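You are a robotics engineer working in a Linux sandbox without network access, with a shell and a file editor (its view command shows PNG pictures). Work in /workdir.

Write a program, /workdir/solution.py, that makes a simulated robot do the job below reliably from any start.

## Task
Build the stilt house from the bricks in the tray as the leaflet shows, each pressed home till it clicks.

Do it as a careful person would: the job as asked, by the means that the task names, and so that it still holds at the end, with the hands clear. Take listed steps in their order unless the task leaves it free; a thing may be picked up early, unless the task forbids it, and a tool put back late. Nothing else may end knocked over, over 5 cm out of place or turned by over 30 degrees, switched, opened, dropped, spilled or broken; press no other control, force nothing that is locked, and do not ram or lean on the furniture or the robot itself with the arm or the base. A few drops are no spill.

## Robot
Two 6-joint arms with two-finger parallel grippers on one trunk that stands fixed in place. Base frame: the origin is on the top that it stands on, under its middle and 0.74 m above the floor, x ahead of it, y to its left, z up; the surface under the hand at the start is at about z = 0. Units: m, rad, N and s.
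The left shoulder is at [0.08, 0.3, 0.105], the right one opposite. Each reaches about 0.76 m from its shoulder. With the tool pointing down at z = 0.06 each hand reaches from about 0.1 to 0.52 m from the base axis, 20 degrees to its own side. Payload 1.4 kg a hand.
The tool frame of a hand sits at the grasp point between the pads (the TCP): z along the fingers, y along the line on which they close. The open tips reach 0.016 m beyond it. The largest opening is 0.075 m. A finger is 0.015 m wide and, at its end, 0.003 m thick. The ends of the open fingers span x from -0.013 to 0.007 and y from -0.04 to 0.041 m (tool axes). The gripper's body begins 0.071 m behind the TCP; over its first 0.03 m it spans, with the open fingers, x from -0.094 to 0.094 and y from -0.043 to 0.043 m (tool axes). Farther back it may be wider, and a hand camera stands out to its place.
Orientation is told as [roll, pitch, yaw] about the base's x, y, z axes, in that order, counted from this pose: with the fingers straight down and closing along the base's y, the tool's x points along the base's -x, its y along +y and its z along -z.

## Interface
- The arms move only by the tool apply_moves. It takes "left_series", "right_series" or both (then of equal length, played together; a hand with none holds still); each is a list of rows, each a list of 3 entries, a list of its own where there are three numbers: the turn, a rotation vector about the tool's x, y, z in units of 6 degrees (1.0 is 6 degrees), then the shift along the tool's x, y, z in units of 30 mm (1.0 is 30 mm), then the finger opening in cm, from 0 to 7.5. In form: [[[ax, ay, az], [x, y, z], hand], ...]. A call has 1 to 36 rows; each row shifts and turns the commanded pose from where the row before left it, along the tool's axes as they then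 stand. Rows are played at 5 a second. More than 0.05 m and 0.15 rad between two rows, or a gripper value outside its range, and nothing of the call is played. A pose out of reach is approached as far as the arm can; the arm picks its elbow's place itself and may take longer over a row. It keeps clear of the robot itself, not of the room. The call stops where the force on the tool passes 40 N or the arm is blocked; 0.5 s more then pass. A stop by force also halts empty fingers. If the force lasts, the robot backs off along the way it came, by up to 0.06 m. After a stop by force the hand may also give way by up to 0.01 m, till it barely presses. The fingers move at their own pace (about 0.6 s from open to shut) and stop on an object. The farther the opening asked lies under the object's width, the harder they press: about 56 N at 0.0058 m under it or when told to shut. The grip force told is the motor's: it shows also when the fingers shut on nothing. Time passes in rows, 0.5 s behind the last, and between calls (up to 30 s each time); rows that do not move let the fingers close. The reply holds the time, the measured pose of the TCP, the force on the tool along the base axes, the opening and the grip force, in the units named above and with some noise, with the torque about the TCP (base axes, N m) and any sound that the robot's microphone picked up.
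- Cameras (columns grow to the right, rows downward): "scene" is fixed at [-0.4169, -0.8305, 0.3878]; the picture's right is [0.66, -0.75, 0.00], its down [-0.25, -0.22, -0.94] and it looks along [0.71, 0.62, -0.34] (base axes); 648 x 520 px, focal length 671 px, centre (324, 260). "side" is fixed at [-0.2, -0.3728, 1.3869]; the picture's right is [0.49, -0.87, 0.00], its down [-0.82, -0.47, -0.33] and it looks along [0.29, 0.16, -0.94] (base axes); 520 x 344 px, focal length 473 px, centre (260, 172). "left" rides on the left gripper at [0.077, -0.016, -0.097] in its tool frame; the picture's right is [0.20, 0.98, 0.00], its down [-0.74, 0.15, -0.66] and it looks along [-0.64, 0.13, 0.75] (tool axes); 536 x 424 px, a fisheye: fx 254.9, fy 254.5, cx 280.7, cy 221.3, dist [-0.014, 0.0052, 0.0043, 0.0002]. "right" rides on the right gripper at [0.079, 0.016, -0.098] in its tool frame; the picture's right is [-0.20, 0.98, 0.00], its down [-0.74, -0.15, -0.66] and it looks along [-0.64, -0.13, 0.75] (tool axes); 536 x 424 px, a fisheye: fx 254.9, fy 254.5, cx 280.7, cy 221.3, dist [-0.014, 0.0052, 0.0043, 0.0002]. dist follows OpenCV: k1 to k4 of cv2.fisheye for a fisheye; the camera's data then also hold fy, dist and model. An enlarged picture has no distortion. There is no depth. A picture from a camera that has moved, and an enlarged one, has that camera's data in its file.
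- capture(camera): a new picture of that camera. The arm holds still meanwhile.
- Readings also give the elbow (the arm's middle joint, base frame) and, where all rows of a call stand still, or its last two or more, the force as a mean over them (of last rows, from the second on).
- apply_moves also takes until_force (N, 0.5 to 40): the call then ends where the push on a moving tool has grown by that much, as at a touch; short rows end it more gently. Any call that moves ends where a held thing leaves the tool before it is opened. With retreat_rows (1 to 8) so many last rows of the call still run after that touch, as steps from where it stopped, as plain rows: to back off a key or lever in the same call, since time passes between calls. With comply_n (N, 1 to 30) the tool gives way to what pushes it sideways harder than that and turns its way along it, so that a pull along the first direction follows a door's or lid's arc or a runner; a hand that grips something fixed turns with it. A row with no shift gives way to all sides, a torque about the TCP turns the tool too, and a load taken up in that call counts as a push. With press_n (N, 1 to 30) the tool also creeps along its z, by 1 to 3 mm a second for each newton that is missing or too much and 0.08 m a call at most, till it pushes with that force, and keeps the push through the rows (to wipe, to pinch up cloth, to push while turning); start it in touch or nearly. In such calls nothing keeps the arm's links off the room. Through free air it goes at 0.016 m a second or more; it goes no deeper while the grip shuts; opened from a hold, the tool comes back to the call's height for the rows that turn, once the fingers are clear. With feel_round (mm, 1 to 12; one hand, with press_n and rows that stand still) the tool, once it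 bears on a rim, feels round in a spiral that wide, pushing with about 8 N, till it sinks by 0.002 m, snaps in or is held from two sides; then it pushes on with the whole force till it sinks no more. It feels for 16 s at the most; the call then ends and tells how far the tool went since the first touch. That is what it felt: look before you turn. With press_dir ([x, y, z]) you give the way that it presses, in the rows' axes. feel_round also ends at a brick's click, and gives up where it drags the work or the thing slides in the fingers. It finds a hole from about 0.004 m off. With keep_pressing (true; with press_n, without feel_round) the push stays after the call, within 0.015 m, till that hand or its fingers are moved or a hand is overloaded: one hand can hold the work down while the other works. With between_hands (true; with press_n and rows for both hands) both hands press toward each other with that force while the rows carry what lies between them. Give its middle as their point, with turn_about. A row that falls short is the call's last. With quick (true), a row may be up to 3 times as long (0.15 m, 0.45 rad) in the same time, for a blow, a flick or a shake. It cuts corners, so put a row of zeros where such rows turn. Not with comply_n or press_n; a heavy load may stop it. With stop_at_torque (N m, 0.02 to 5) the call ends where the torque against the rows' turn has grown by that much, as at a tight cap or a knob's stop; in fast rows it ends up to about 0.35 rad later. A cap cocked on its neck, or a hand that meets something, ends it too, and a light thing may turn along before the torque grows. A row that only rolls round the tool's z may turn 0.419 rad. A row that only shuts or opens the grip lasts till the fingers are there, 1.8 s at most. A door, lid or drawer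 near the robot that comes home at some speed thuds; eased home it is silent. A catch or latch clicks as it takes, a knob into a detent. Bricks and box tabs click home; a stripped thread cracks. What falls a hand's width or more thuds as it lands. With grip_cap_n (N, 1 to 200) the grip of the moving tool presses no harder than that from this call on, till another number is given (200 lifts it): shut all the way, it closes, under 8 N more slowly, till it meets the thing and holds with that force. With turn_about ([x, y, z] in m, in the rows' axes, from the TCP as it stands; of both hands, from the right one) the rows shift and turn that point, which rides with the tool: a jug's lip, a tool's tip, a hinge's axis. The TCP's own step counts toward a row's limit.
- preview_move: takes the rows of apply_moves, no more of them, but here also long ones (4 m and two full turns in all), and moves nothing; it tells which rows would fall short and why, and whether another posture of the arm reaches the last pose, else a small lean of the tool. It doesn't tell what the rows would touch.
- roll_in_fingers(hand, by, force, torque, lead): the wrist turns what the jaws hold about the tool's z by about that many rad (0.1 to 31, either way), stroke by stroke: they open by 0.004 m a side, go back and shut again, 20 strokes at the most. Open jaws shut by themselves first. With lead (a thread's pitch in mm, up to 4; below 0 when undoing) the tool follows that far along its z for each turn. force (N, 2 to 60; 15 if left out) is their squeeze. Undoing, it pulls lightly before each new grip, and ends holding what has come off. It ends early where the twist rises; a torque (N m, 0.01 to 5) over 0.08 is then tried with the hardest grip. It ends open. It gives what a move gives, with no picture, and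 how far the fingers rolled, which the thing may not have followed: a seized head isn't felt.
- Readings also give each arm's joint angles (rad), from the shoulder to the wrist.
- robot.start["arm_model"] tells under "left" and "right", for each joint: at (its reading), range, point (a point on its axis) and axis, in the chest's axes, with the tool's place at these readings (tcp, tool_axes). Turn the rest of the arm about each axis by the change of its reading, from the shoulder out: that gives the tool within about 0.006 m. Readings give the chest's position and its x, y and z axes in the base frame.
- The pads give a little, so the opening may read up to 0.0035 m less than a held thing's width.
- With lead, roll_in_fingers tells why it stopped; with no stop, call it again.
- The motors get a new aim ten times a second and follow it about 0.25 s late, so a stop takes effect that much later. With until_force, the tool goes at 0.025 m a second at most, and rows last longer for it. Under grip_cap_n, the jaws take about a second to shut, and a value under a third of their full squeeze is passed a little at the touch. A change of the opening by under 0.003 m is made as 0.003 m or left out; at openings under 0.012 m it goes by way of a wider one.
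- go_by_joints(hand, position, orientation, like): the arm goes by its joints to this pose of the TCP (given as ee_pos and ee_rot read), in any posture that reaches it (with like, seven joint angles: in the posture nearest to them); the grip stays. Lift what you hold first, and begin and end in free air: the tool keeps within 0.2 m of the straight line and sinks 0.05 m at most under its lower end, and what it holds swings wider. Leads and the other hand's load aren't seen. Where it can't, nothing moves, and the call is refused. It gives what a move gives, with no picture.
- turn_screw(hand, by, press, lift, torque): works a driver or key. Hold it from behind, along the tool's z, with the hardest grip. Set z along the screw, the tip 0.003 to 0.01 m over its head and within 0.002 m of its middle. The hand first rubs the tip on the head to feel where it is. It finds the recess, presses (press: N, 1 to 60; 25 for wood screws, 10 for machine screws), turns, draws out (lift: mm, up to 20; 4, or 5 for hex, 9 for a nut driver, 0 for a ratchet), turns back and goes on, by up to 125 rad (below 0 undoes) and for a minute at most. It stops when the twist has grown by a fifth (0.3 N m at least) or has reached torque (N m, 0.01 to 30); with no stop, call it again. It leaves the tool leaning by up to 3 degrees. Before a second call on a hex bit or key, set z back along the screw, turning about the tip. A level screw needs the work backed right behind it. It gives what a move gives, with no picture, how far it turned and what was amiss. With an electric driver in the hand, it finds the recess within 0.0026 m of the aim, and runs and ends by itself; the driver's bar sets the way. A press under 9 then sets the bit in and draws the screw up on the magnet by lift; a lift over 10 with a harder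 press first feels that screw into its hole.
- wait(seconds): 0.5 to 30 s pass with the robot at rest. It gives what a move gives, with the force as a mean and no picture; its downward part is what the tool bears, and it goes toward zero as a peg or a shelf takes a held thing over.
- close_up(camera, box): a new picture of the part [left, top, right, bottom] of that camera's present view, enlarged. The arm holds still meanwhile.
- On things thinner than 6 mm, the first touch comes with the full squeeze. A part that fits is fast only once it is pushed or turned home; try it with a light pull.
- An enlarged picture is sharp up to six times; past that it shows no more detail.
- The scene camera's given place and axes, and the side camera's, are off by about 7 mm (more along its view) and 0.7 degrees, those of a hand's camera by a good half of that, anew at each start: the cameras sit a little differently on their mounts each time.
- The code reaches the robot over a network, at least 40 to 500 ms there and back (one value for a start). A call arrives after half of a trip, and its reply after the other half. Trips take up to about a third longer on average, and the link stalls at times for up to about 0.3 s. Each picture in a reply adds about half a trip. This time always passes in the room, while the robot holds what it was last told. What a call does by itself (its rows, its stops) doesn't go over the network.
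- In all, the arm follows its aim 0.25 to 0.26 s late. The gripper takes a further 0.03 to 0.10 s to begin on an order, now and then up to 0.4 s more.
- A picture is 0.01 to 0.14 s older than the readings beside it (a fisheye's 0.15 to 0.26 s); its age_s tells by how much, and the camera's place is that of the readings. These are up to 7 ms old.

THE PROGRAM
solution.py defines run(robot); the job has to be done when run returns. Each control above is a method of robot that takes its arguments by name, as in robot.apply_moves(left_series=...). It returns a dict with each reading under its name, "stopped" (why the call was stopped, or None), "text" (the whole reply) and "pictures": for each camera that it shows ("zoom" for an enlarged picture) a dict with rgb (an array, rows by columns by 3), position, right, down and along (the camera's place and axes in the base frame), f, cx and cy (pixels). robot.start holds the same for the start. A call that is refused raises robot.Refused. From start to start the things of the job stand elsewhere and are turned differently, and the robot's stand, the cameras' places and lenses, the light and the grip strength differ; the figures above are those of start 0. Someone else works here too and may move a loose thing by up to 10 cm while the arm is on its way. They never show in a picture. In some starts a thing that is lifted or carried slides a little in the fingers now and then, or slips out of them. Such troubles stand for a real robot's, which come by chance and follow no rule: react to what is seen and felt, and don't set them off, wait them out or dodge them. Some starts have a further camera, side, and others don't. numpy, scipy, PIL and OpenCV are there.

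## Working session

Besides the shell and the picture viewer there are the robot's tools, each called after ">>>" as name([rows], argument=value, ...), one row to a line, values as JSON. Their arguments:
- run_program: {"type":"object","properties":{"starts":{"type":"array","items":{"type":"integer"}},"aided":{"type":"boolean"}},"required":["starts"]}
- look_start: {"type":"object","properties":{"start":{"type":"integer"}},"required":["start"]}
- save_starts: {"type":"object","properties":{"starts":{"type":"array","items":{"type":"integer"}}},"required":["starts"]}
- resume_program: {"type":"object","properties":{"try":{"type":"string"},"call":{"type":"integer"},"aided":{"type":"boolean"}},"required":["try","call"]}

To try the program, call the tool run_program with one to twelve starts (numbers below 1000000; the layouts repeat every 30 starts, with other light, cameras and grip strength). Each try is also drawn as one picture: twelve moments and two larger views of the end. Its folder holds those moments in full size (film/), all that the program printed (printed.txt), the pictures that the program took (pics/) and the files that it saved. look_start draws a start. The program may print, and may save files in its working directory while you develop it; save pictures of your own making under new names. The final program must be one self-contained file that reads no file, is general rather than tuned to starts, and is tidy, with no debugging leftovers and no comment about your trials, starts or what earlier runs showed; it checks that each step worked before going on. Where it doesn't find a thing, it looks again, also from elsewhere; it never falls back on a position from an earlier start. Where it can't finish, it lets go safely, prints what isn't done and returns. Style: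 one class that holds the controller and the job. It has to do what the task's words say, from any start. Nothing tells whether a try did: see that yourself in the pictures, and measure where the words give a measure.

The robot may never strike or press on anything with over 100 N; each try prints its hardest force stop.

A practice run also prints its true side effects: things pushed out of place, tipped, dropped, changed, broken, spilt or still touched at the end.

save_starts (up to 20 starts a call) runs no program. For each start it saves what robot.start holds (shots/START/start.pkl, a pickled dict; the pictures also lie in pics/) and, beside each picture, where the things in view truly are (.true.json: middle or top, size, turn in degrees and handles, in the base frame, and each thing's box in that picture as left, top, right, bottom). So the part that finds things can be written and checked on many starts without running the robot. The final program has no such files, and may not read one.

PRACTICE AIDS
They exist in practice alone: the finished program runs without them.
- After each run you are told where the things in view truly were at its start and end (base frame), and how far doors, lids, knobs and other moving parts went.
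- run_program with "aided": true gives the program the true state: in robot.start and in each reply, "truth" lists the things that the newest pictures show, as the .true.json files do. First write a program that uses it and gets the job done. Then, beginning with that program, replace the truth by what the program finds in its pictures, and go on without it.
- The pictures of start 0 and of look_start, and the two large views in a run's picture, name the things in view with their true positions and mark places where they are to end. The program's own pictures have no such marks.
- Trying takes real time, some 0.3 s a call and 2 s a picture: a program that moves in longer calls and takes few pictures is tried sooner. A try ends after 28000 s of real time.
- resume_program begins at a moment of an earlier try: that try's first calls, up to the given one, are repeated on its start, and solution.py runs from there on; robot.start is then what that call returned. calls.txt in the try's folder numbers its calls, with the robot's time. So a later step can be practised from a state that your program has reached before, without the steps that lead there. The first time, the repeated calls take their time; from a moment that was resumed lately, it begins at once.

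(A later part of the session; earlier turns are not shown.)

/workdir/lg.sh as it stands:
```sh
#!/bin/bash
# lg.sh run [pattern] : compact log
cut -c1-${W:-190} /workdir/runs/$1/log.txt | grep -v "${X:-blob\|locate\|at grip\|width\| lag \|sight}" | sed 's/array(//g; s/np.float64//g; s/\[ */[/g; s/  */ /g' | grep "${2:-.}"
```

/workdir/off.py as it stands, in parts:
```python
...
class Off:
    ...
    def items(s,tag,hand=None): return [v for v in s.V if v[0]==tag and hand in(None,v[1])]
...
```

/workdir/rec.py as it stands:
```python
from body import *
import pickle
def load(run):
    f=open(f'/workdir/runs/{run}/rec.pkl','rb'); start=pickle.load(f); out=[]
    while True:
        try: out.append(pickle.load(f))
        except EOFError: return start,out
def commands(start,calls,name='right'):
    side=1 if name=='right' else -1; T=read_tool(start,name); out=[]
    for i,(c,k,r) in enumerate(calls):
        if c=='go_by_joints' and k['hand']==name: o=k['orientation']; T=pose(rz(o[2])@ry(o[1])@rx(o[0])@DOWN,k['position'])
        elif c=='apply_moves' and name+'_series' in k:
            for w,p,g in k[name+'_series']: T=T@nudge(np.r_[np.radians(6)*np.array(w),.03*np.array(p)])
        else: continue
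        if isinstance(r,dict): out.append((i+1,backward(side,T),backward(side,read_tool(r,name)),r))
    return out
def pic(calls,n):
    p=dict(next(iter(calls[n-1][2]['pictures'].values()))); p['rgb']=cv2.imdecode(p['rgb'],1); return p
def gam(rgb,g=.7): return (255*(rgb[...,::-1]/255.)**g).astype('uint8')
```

```bash
cd /workdir && ./lg.sh 015_start8 "PLAN\|press\|SET\|TROU\|Error\|END\|inspect\|measure" | head -150
```

```text
 112 162 15 PLAN brown ('right', 'direct', [256.73, -481.59]), (2.3), 'lean 0')
 125 186 15 measure 0.59 0.68 off [7.3 -5.25 5.53 -4.8 11.24 47.01] slid [-17.37 -0.44 -0.58 -1.18] house [0.52 -0.71 -0.06 0.29]
 128 190 15 measure 0.57 0.64 off [-1.27 -1.73 2.41 3.15 2.21 9.03] slid [-15.92 -0.17 -0.43 -1.44] house [-1.98 0.27 1.24 -0.45]
 131 194 15 measure 0.57 0.64 off [5.33 -1.02 6.14 0.32 2.11 3.9 ] slid [-16.54 -0.33 -0.5 -1.26] house [-0.11 -0.34 0.21 -0.09]
 134 199 16 measure 0.58 0.64 off [-2.86 -0.51 -1.07 1.22 0.01 4.17] slid [-15.54 -0.19 -0.49 -1.43] house [0.26 0.16 -0.06 -0.13]
 137 203 16 measure 0.59 0.64 off [-0.01 4.91 0.02 -0.09 -0.4 3.1 ] slid [-17.4 -0.45 -0.58 -1.12] house [1.7 -0.19 -0.05 0.28]
 138 208 16 press [6.19 -2.34 0. ] None [2.2, 0.0, 28.1] None
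 139 208 16 measure 0.58 0.64 off [-30.08 -11.61 -0.88 0.12 -0.16 0.6 ] slid [-7.47 -0.14 -0.42 -1.59] house [-0.02 1.17 -1.85 -1.77]
 140 213 16 press [58.07 22.4 0. ] click [-3.1, -0.3, 29.9] None
 141 213 16 measure 0.55 0.61 off [9.74 -4.33 -1.88 0.16 -0.17 -0.2 ] slid [-3.48 -0.17 -0.42 -1.61] house [0.53 0.41 -0.74 -3.21]
 146 219 16 inspect 0.66 0.62 [-1.72 0.53 -0.58 -0.12 -0.26 -0.21] house [-6.88 -0.34 1.8 5.55]
 146 219 16 SET brown True
 146 219 16 PLAN brown ('right', 'direct', [322.53, -576.7 ]), (2.3), 'lean 0')
 159 240 17 measure 0.60 0.67 off [1.89 3.49 0.76 -6.46 -6.65 47.33] slid [-14.03 0.33 -0.52 -0.53] house [0.44 -0.89 0.2 -0. ]
 162 245 17 measure 0.58 0.63 off [-0.42 3.6 -4.28 -0.6 1.6 7.71] slid [-11.49 0.67 -0.47 -0.89] house [2.28 0.59 0.61 -0.19]
 165 249 17 measure 0.59 0.63 off [1.24 5.25 -2.28 -1.02 -0.87 3.89] slid [-12.72 0.52 -0.52 -0.76] house [0.11 0.36 -0.02 -0.22]
 168 254 17 measure 0.60 0.63 off [1.23 1.92 2.46 -0.71 0.03 3.8 ] slid [-12.82 0.49 -0.52 -0.71] house [0.01 -0.27 0.31 0.02]
 169 258 17 press [2.06 -0.53 0. ] None [2.4, 0.0, 28.4] None
 170 258 17 measure 0.56 0.62 off [13.5 -31.29 -1.99 0.22 0.14 0.48] slid [-1.4 0.71 -0.4 -1.18] house [2.48 1.17 -1.84 -1.61]
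 171 263 17 press [-25.38 58.84 0. ] click [-3.3, -0.6, 31.2] None
 172 263 18 measure 0.57 0.61 off [5.31 5.72 -4.28 0.24 0.1 -0.29] slid [1.26 0.63 -0.42 -1.05] house [2.59 -0.09 -0.55 -2.98]
 177 269 18 inspect 0.64 0.61 [-5.41 -2.6 0.19 0.18 -0.06 -0.06] house [-13.47 0.46 1.95 5.27]
 177 269 18 SET brown True
 177 269 18 PLAN brown ('right', 'direct', [446.8 , -485.65]), (2.7), 'lean 14')
 190 290 18 measure 0.44 0.62 off [3.23 -0.43 4.05 -9.24 -6.53 51.41] slid [15.73 1.3 -0.31 -2.43] house [0.19 0.35 -0.55 -0.92]
 193 295 19 measure 0.58 0.56 off [-4.56 4.67 -2.64 -0.92 0.87 4.91] slid [-19.06 0.77 -0.47 -1.73] house [1.08 -0.3 0.45 -0.21]
 196 299 19 measure 0.58 0.55 off [-2.29 6.95 2.32 -1.61 -0.61 4.01] slid [-19.51 0.55 -0.54 -1.45] house [-0.2 -0.02 0.21 -0.14]
 199 304 19 measure 0.57 0.56 off [-5.36 5.36 2.98 -1.73 -0.12 4.22] slid [-20.13 0.76 -0.47 -1.7 ] house [0.08 -0.18 0.29 0.16]
 202 308 19 measure 0.59 0.55 off [-0.28 5.48 0.4 -0.54 0.18 4.08] slid [-19.68 0.65 -0.56 -1.57] house [-0.29 0.12 -0.16 0.03]
 203 312 19 press [2.22 6.47 -0. ] click, pop [-2.7, -1.6, 29.6] None
 204 312 19 measure 0.55 0.53 off [17.24 -20.83 5.26 0.29 0.33 0.55] slid [8.17 0.7 -0.42 -2.16] house [-4.69 0.72 -1.37 -4.2 ]
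 209 319 19 inspect 0.58 0.55 [0.73 -7.95 2.83 -0.01 0.08 0.47] house [0.7 -0.91 0.7 4.51]
 209 319 19 SET brown True
 209 319 19 PLAN brown ('right', 'direct', [414.76, 43.71]), (2.8), 'lean 14')
 224 344 20 measure 0.55 0.62 off [6.49 -10.37 2.23 -12. 1.44 50.61] slid [-9.04 1.74 -0.39 -3.27] house [0.31 0.45 -0.06 0.03]
 227 348 20 measure 0.61 0.57 off [0.88 5.59 -3.91 -1.31 0.68 5.61] slid [-11.17 1.64 -0.56 -3.21] house [-0.21 -0.11 0.77 -0.15]
 230 353 20 measure 0.61 0.56 off [-1.3 4.93 6.09 -0.4 -0.11 4.21] slid [-11.82 1.58 -0.57 -3.15] house [-0.18 -0.15 0.25 -0.14]
 231 357 20 press [2.27 -1.49 0. ] click [-4.4, 0.3, 30.4] None
 232 357 20 measure 0.57 0.54 off [10.9 -23.83 -0.76 1.16 0.11 -0.19] slid [17.35 1.11 -0.5 -3.43] house [8.45 -0.04 -1.05 -3.82]
 237 364 21 inspect 0.63 0.55 [-1.95 -3.98 1.95 0.3 0. 0.3 ] house [-1.99 -0.36 0.69 4.3 ]
 237 364 21 SET brown True
 237 364 21 PLAN beige ('right', 'direct', [384.66, -543.79]), (1.8), 'lean 0')
 250 387 21 measure 0.54 0.57 off [-6.28 -0.41 -4.43 6.49 1.86 28.89] slid [-4.93 -1.04 -0.41 -0.9 ] house [5.4 -2.08 -0.35 -0.17]
 253 391 22 measure 0.55 0.54 off [-0.37 -3.54 8.54 1.86 -2.53 7.01] slid [-3.1 -1.04 -0.43 -0.88] house [-6.81 1.37 0.89 0.01]
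 256 396 22 measure 0.54 0.54 off [1.51 -5.71 2.56 2.12 0.94 4.89] slid [-4.03 -1.04 -0.41 -0.87] house [-0.06 0.05 0.49 -0.19]
 259 400 22 measure 0.54 0.54 off [1.66 -4.54 -3.83 0.31 -0.03 4.08] slid [-5.39 -1.03 -0.41 -0.93] house [-0.33 -0.66 -0.01 0.14]
 260 404 22 press [30.34 -0.09 0. ] click [2.1, -1.0, 29.1] None
 261 404 22 measure 0.54 0.51 off [-11.63 22.74 -4.61 -0.76 0.03 -0.79] slid [24.39 -1.9 -0.52 0.02] house [4.09 0.6 -2.09 -2.07]
 266 411 22 inspect 0.58 0.56 [-3.78 -1.44 -1.44 0.18 -0.03 0.33] house [-2.23 -1.09 0.72 2.7 ]
 266 411 22 SET beige True
 266 411 22 PLAN beige ('right', 'direct', [377.98, -99.38]), (5.9), 'lean 0')
 275 426 23 TROUBLE the beige part isn't between the fingers None
 276 428 23 PLAN beige ('right', 'direct', [378.08, -98.75]), (5.9), 'lean 0')
 287 445 24 measure 0.55 0.54 off [-4.53 -1.61 9.23 -2.49 -2.57 27.58] slid [-4.85 -1.72 -0.4 -0.43] house [-6.16 0.41 1.18 -0.18]
 290 449 24 measure 0.57 0.54 off [1.75 0.84 -3.92 0.53 -0.55 6.43] slid [-4.68 -1.79 -0.46 -0.29] house [7.03 -0.51 -0.33 -0.14]
 293 454 24 measure 0.56 0.54 off [-2.36 4.83 2.75 -2.44 -0.15 4.64] slid [-6.17 -1.75 -0.48 -0.35] house [0.09 -0.05 0.28 -0.13]
 296 458 24 measure 0.57 0.53 off [4.19 7.78 6.98 -1.65 1. 6.46] slid [-8.44 -1.66 -0.44 -0.56] house [-0.11 -0.11 -0.05 -0.01]
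 299 463 25 measure 0.57 0.54 off [1.66 5.72 2.56 -0.69 -0.21 4.51] slid [-4.08 -1.79 -0.47 -0.31] house [-0.37 0.02 0.05 -0.11]
 300 467 25 press [33.9 7.37 -0. ] None [2.1, -0.7, 29.1] None
 301 467 25 measure 0.55 0.52 off [38.74 -39.68 -7.45 1.53 0.06 -0.98] slid [40.52 -3.03 -0.57 1.81] house [3.2 1.14 -2.08 -1.76]
 302 472 25 press [-59.7 61.14 0. ] click [-0.4, -1.2, 31.3] None
 303 472 25 measure 0.56 0.55 off [14.93 19.23 -4.59 -0.52 0.16 0.86] slid [-15.32 -1.48 -0.4 -1.05] house [2. -0.02 -0.84 -2.65]
 308 479 25 inspect 0.60 0.58 [-3.19 -0.89 0.49 0.01 -0.08 0.09] house [8.43 -3.53 1.19 5. ]
 308 479 25 SET beige True
 308 479 25 PLAN white ('right', 'direct', [312.91, -497.76]), (2.0), 'lean 0')
 322 504 26 measure 0.45 0.56 off [-5.56 -1.25 -4. 1.4 -5.15 24.96] slid [-6.85 -2.25 -0.66 0.6 ] house [4.33 0.64 -0.14 -0.3 ]
 325 509 26 measure 0.45 0.55 off [5.02 0.73 -3.57 -1.31 -0.08 6.56] slid [-5.91 -2.26 -0.64 0.64] house [-2.29 0. 0.81 -0.23]
 328 513 27 measure 0.45 0.55 off [-1.21 1.47 -3.26 0.13 -0.23 3.62] slid [-4.84 -2.23 -0.65 0.62] house [-2.12 0. 0.32 -0.03]
 329 518 27 press [-2.6 -6.93 0. ] None [-0.7, 3.6, 28.8] None
 330 518 27 measure 0.46 0.57 off [62.56 1.18 1.16 0.08 0.18 0.67] slid [2.64 -2.04 -0.46 0.06] house [-6.03 1.79 -1.5 -2.32]
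 331 523 27 press [-92.56 -1.75 -0. ] None [-4.8, 3.9, 31.5] None
 332 523 27 measure 0.44 0.55 off [6.33 -4.19 0.9 0.12 0.28 -0.07] slid [-0.01 -2.04 -0.41 0.06] house [-1.69 0.43 -0.45 -3.01]
 333 528 27 press [-31.34 20.76 -0. ] click [-5.1, 3.4, 31.3] None
 334 528 27 measure 0.48 0.55 off [-13.26 8.49 1.72 -0.31 0.11 -0.01] slid [7.91 -2.05 -0.48 -0.19] house [0.32 0. 0.43 0.05]
 339 534 27 inspect 0.49 0.53 [0.45 2.94 0.98 -0.07 0.01 0.1 ] house [7.98 -1.32 1.18 5.83]
 339 534 27 SET white True
 339 534 27 PLAN white ('right', 'direct', [131.44, -23.44]), (2.4), 'lean 14')
 351 553 28 measure 0.47 0.54 off [3.22 14.15 0.59 -5.11 5.91 26.21] slid [-9.53 -1.77 -0.45 -0.66] house [-7.87 0.69 0.43 0.03]
 354 558 29 measure 0.46 0.53 off [0.36 -2.03 -7.7 -2.11 0.09 7.51] slid [-8.79 -1.68 -0.46 -0.89] house [5.37 -0.88 -0.46 -0.11]
 357 562 29 measure 0.46 0.53 off [1.87 5.34 -2.15 -0.91 2.34 4.27] slid [-9.56 -1.77 -0.49 -0.78] house [-0.21 -0.44 0.19 -0.08]
 360 566 29 measure 0.48 0.53 off [3.68 -0.64 -1.53 -0.15 -0.02 3.36] slid [-8.66 -1.77 -0.52 -0.77] house [1.86 0.19 0.23 -0.05]
 361 571 29 press [2.08 19.43 -0. ] pop [-2.5, -0.4, 29.7] None
 362 571 29 measure 0.43 0.51 off [-46.19 -11.94 -2.76 1.67 -0.88 -0.56] slid [8.93 -2.68 -0.84 0.42] house [-2.3 1.75 -2.45 -5. ]
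 363 576 29 press [75.24 19.44 0. ] click [-7.4, -1.7, 32.6] None
 364 576 29 measure 0.46 0.52 off [1.74 -5.41 -7.62 0.27 -0.19 0.03] slid [5.65 -1.7 -0.47 -0.88] house [2.07 -0.33 -0.07 0.09]
 369 583 30 inspect 0.46 0.52 [2.87 -1.55 -1.21 0.07 0.06 -0.04] house [-0.05 -1.71 2.12 5.31]
 369 583 30 SET white True
 369 583 30 PLAN yellow ('right', 'direct', [301.85, 6.57]), (2.2), 'lean 14')
 382 606 30 measure 0.26 0.52 off [1.53 -2.79 7.9 0.32 11.25 44.61] slid [0.3 -0.44 0.47 -2.62] house [-6.71 1.87 -0.64 0.02]
 385 610 31 measure 0.35 0.48 off [3.47 -3.1 1.28 -0.39 -0.2 7.65] slid [8.73 -0.09 -0.07 -2.64] house [1.11 -0.77 0.06 -0.07]
 388 615 31 measure 0.39 0.48 off [-3.38 -0.6 -2.54 -0.42 -0.4 4.75] slid [-0.17 -0.09 -0.28 -2.57] house [0.49 -0.54 -0.15 0.02]
 389 619 31 press [1.12 2.77 -0. ] None [-3.9, -0.9, 28.8] None
 390 619 31 measure 0.50 0.47 off [38.99 -1.38 -3.44 0.83 1.23 3.74] slid [65.35 -1.62 -0.58 -1.93] house [8.04 0.49 -1.4 -4.15]
 394 624 31 measure 0.55 0.52 off [-3.38 -4.55 9.5 -1.4 0.72 4.08] slid [63.8 -1.65 -0.63 -1.83] house [-6.36 0.13 1.81 3.86]
 397 629 31 measure 0.50 0.50 off [-0.93 4.4 -4.37 0.76 -0.21 3.29] slid [61.78 -1.84 -0.67 -1.55] house [0.1 -0.11 -0.36 0.09]
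 398 633 31 press [2.41 8.04 -0. ] click [-5.2, -0.3, 29.3] None
 399 633 32 measure 0.31 0.43 off [41.92 -114.82 -4.92 4.91 -0.2 -10.65] slid [33.76 2.29 -2.11 7.95] house [1.43 0.66 -1.02 -3.94]
 404 640 32 inspect 0.51 0.46 [-3.78 2.04 -0.31 -0.16 -0.16 -0.09] house [-6.26 -1.92 -6.3 4.36]
 404 640 32 SET yellow True
 404 640 32 PLAN yellow ('right', 'direct', [245.04, 35.77]), (2.5), 'lean 14')
 417 666 33 measure 0.38 0.54 off [-6.15 2.56 -1.87 1.39 -9.22 45.23] slid [-7.55 -0.91 -0.08 -1.6 ] house [-2.75 0.54 0.19 0.06]
 420 671 33 measure 0.41 0.50 off [-2.33 5.32 -4.98 0.52 -2.09 6.48] slid [-8.42 -1.11 -0.41 -1.25] house [5.85 -1.66 -0.28 -0.46]
 423 675 33 measure 0.43 0.49 off [-5.57 4.19 -2.69 -0.5 -0.96 3.33] slid [-11.65 -1.42 -0.57 -0.9 ] house [-0.16 -0. 0.08 0.19]
 426 680 33 measure 0.45 0.49 off [-5.4 4.04 -1.87 -1.08 -0.88 3.22] slid [-11.23 -1.48 -0.55 -0.77] house [-0.02 -0.09 -0.01 -0.12]
 429 684 33 measure 0.44 0.48 off [-7.2 4.91 -1.03 -0.9 -0.85 3.28] slid [-10.33 -1.44 -0.59 -0.83] house [-0.28 -0.08 0.06 -0.16]
 432 688 33 measure 0.45 0.49 off [-4.78 0.71 0.46 -0.27 -0.8 3.36] slid [-11.49 -1.39 -0.54 -0.92] house [0.26 -0.27 -0.24 0.4 ]
 433 692 33 press [2.16 17.35 -0. ] click [-4.6, -0.3, 28.8] None
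 434 692 34 measure 0.47 0.47 off [10.45 15.74 -0.26 -0.95 0.41 0.06] slid [59.03 -0.94 -0.27 -2.79] house [2.36 1.9 -1.6 -4.65]
 439 699 34 inspect 0.53 0.51 [0.1 4.56 0.72 -0.13 -0.06 -0.12] house [-1.43 -0.91 1.68 4.56]
 439 699 34 SET yellow True
 439 699 34 PLAN red ('right', 'direct', [399.93, -420.82]), (2.6), 'lean 0')
 450 721 35 measure 0.56 0.54 off [4.64 -7.43 2.88 0.21 4.96 25.07] slid [1.14 -1.62 -0.61 -0.56] house [0.49 -0.57 0.74 -0.09]
 453 725 35 measure 0.54 0.52 off [-1.75 -7.9 2.58 2.97 0.29 6.82] slid [1.76 -1.62 -0.59 -0.6 ] house [0.83 0.81 0.81 -0.02]
 456 730 35 measure 0.57 0.54 off [-0.24 -6.06 -2.25 -1.24 -0.19 3.52] slid [1.76 -1.6 -0.57 -0.6 ] house [0.5 -0.1 0.11 0.03]
 459 734 35 measure 0.56 0.56 off [3.15 -2.03 1.5 0.46 -0.15 3.23] slid [2.23 -1.63 -0.57 -0.59] house [-1.63 -0.51 0.03 -0.44]
 460 738 35 press [2.3 3.36 -0. ] None [3.4, 2.2, 29.5] None
 461 738 35 measure 0.52 0.55 off [-63.23 -33.59 1.52 0.97 -0.37 1.72] slid [27.66 -1.81 -0.61 -1.4 ] house [-2.8 2.16 -1.57 -1.87]
 462 744 35 press [89.73 47.67 -0. ] None [-1.7, 2.2, 32.6] None
 463 744 36 measure 0.55 0.51 off [-13.22 0.69 -1.99 1.07 -0.45 0.65] slid [26.86 -1.93 -0.62 -1.3 ] house [1.23 0.14 -0.4 -3. ]
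 464 749 36 press [43.18 -2.24 0. ] None [-6.4, 3.6, 32.7] None
 465 749 36 measure 0.56 0.47 off [1.97 11.16 -3.83 0.86 -0.43 0.15] slid [19.46 -1.76 -0.58 -1.14] house [0.18 -0.12 0.09 0.37]
 466 754 36 press [-7.18 -40.71 0. ] None [-3.5, 4.5, 32.3] None
 467 754 36 measure 0.54 0.49 off [5.04 -12.49 -4.28 0.91 -0.42 -0.35] slid [18.77 -1.82 -0.6 -1.06] house [-0.66 -0.16 0.41 -0.17]
 472 761 36 inspect 0.57 0.55 [-0.3 -0.63 0.74 0.32 -0.06 -0.37] house [-0.66 -1.23 1.55 5.02]
 476 771 36 press [0. 0. 0.] click [-0.6, 3.3, 28.1] None
 479 774 37 inspect 0.55 0.54 [-2.93 -2.5 0.7 0.35 -0.12 -0.52] house [-0.76 0.17 0.45 -0.07]
 479 774 37 SET red True
 479 774 37 PLAN red None
 506 820 38 PLAN red None
 534 862 40 PLAN red None
 562 905 42 PLAN red None
 593 953 45 END
```

```bash
cd /workdir && ls runs runs/015_start8 | head -40; python3 - <<'E'
from rec import *
for run in ('015_start8','015_start5','015_start0'):
    s,calls=load(run)
    print(run)
    for i,(c,k,r) in enumerate(calls):
        if isinstance(r,dict) and r.get('heard'): print('  ',i+1,c,{a:b for a,b in k.items() if 'series' not in a and a!='press_dir'},r['heard'])
print(calls[[i for i,(c,k,r) in enumerate(calls) if isinstance(r,dict) and r.get('heard')][0]][2]['text'])
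E
```

```text
runs:
002_start1
004_start1
005_start0
006_start0
006_start9
007_start0
008_start0
008_start10
008_start18
009_start0
009_start9
010_start0
010_start9
011_start31
012_start33
012_start42
012_start44
012_start49
012_start54
012_start59
013_start0
013_start1
013_start9
014_start0
014_start5
015_start0
015_start5
015_start8

runs/015_start8:
0025_sight.jpg
0028_sight.jpg
0031_sight.jpg
0034_sight.jpg
0037_sight.jpg
0059_sight.jpg
0062_sight.jpg
0065_sight.jpg
0115_locate.jpg
015_start8
   140 apply_moves {'press_n': 30} click
   171 apply_moves {'press_n': 30} click
   203 apply_moves {'press_n': 30} click, pop
   206 apply_moves {} click
   231 apply_moves {'press_n': 30} click
   260 apply_moves {'press_n': 30} click
   302 apply_moves {'press_n': 30} click
   333 apply_moves {'press_n': 30} click
   361 apply_moves {'press_n': 30} pop
   363 apply_moves {'press_n': 30} click
   398 apply_moves {'press_n': 30} click
   433 apply_moves {'press_n': 30} click
   476 apply_moves {'press_n': 30} click
015_start5
   136 apply_moves {'press_n': 30} click
   166 apply_moves {'press_n': 30} click, pop
   207 apply_moves {'press_n': 30} click, pop
   211 apply_moves {} click
   241 apply_moves {'press_n': 30} click
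   269 apply_moves {'press_n': 30} click
   299 apply_moves {'press_n': 30} click
   331 apply_moves {'press_n': 30} click, pop
015_start0
   151 apply_moves {'press_n': 30} click
   192 apply_moves {'press_n': 30} click
   219 apply_moves {'press_n': 30} click
   247 apply_moves {'press_n': 30} click
   275 apply_moves {'press_n': 30} click
clock: 186.1
left_ee_pos: [0.184, 0.4516, 0.1516]
left_ee_rot: [-0.024, 0.009, 1.091]
left_ft_force: [0.4, 0.9, 0.3]
left_mean force: [0.6, 0.92, 0.36]
left_torque: [0.04, -0.03, 0.0]
left_width: 0.0
left_grasp_force: 43.4
left_joint angles: [-0.941, -0.117, 0.0, 1.831, 1.431, 1.545, 0.15]
left_elbow: [0.0539, 0.2912, 0.3671]
right_ee_pos: [0.3788, -0.1815, 0.0458]
right_ee_rot: [-0.068, -0.026, 1.38]
right_ft_force: [-3.5, 1.7, 29.7]
right_mean force: [-0.59, 1.94, 19.8]
right_torque: [-0.05, 0.48, -0.04]
right_width: 0.0129
right_grasp_force: 1.5
right_joint angles: [0.469, 0.328, 0.0, 1.756, 0.986, 1.592, -0.913]
right_elbow: [0.154, -0.252, 0.3551]
right joints allow a turn about the tool's z of: [3.142, -1.047]
chest position: [-0.0, -0.0001, 0.1049]
chest axes: [[1.0, 0.0, 0.0004], [0.0, 1.0, -0.0002], [-0.0004, 0.0002, 1.0]]
heard: click
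```

```bash
cd /workdir && ls runs/015_start8 | grep -v jpg; ls runs/010_start0 | grep -v jpg; tail -c 1500 runs/015_start8/calls.txt; python3 - <<'E'
from rec import *
s,calls=load('010_start0')
print(s.keys())
for c,k,r in calls[::-1]:
    if isinstance(r,dict) and r.get('truth'):
        print(r['truth']); break
E
```

```text
calls.txt
film
film.png
log.txt
pics
printed.txt
rec.pkl
solution.py
state_112.pkl
state_146.pkl
state_177.pkl
state_209.pkl
state_237.pkl
state_266.pkl
state_308.pkl
state_339.pkl
state_369.pkl
state_404.pkl
state_439.pkl
state_479.pkl
calls.txt
film
film.png
log.txt
pics
printed.txt
rec.pkl
solution.py
s
526 849.7 s capture
527 853.0 s apply_moves
528 853.3 s capture
529 855.6 s apply_moves
530 856.0 s capture
531 858.9 s apply_moves
532 859.2 s capture
533 862.4 s apply_moves
534 862.7 s capture
535 865.2 s apply_moves
536 866.5 s apply_moves
537 866.8 s capture
538 870.2 s apply_moves
539 870.5 s capture
540 873.9 s apply_moves
541 874.2 s capture
542 876.5 s apply_moves
543 876.9 s capture
544 879.8 s apply_moves
545 880.1 s capture
546 880.7 s close_up
547 883.9 s apply_moves
548 884.4 s capture
549 886.7 s apply_moves
550 888.0 s apply_moves
551 888.3 s capture
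552 889.0 s close_up
553 892.4 s apply_moves
554 892.7 s capture
555 896.0 s apply_moves
556 896.4 s capture
557 898.7 s apply_moves
558 899.0 s capture
559 902.0 s apply_moves
560 902.3 s capture
561 905.2 s apply_moves
562 905.5 s capture
563 908.0 s apply_moves
564 909.2 s apply_moves
565 909.6 s capture
566 910.2 s close_up
567 913.6 s apply_moves
568 913.9 s capture
569 917.2 s apply_moves
570 917.6 s capture
571 920.1 s apply_moves
572 920.6 s capture
573 923.5 s apply_moves
574 923.9 s capture
575 927.0 s apply_moves
576 927.3 s capture
577 927.9 s close_up
578 928.6 s close_up
579 931.0 s apply_moves
580 932.2 s apply_moves
581 932.6 s capture
582 933.2 s close_up
583 936.5 s apply_moves
584 936.9 s capture
585 940.2 s apply_moves
586 940.6 s capture
587 943.1 s apply_moves
588 943.5 s capture
589 946.5 s apply_moves
590 946.9 s capture
591 950.0 s apply_moves
592 950.4 s capture
593 952.7 s apply_moves
dict_keys(['stopped', 'text', 'clock', 'left_ee_pos', 'left_ee_rot', 'left_ft_force', 'left_torque', 'left_width', 'left_grasp_force', 'left_joint angles', 'left_elbow', 'right_ee_pos', 'right_ee_rot', 'right_ft_force', 'right_torque', 'right_width', 'right_grasp_force', 'right_joint angles', 'right_elbow', 'chest position', 'chest axes', 'truth', 'pictures', 'arm_model'])
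[{'name': 'green base plate', 'centre': [0.323, -0.204, 0.009], 'size': [0.128, 0.128, 0.011], 'yaw': 77.0, 'tilt': 0, 'foot_top_z': [0.004, 0.015]}, {'name': 'brown two-by-two brick', 'centre': [0.265, -0.24, 0.022], 'size': [0.032, 0.032, 0.023], 'yaw': 167.0, 'tilt': 0, 'foot_top_z': [0.01, 0.034]}, {'name': 'brown two-by-two brick', 'centre': [0.276, -0.194, 0.022], 'size': [0.032, 0.032, 0.023], 'yaw': -13.0, 'tilt': 0, 'foot_top_z': [0.01, 0.034]}, {'name': 'brown two-by-two brick', 'centre': [0.252, -0.016, 0.016], 'size': [0.032, 0.032, 0.023], 'yaw': 84.0, 'tilt': 0, 'foot_top_z': [0.004, 0.027]}, {'name': 'brown two-by-two brick', 'centre': [0.287, -0.147, 0.022], 'size': [0.032, 0.032, 0.023], 'yaw': -13.0, 'tilt': 1, 'foot_top_z': [0.01, 0.034]}, {'name': 'beige three-by-six building plate', 'centre': [0.362, -0.213, 0.018], 'size': [0.096, 0.048, 0.011], 'yaw': -103.0, 'tilt': 2, 'foot_top_z': [0.012, 0.025]}, {'name': 'beige three-by-six building plate', 'centre': [0.353, 0.087, 0.009], 'size': [0.096, 0.048, 0.011], 'yaw': 78.0, 'tilt': 0, 'foot_top_z': [0.004, 0.015]}, {'name': 'white one-by-four window frame', 'centre': [0.203, 0.049, 0.025], 'size': [0.064, 0.016, 0.043], 'yaw': 159.0, 'tilt': 0, 'foot_top_z': [0.004, 0.047]}, {'name': 'white one-by-four window frame', 'centre': [0.318, -0.202, 0.035], 'size': [0.064, 0.016, 0.043], 'yaw': -103.0, 'tilt': 8, 'foot_top_z': [0.012, 0.059]}, {'name': 'yellow one-by-four window frame', 'centre': [0.259, 0.198, 0.021], 'size': [0.064, 0.016, 0.043], 'yaw': -50.0, 'tilt': 0, 'foot_top_z': [0.0, 0.043]}, {'name': 'yellow one-by-four window frame', 'centre': [0.387, -0.014, 0.025], 'size': [0.064, 0.016, 0.043], 'yaw': 72.0, 'tilt': 0, 'foot_top_z': [0.004, 0.047]}, {'name': 'red three-by-four sloped brick', 'centre':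 [0.319, -0.387, 0.016], 'size': [0.048, 0.064, 0.023], 'yaw': -177.0, 'tilt': 0, 'foot_top_z': [0.004, 0.027]}, {'name': 'red three-by-four sloped brick', 'centre': [0.318, -0.038, 0.016], 'size': [0.048, 0.064, 0.023], 'yaw': 3.0, 'tilt': 0, 'foot_top_z': [0.004, 0.027]}, {'name': 'black two-by-four building plate', 'centre': [0.081, -0.537, 0.005], 'size': [0.064, 0.032, 0.011], 'yaw': -162.0, 'tilt': 0, 'foot_top_z': [0.0, 0.011]}, {'name': 'grey two-by-two sloped brick', 'centre': [0.377, -0.525, 0.016], 'size': [0.032, 0.032, 0.023], 'yaw': 14.0, 'tilt': 0, 'foot_top_z': [0.004, 0.027]}, {'name': 'blue two-by-two brick', 'centre': [0.233, 0.12, 0.016], 'size': [0.032, 0.032, 0.023], 'yaw': 103.0, 'tilt': 0, 'foot_top_z': [0.004, 0.027]}]
```

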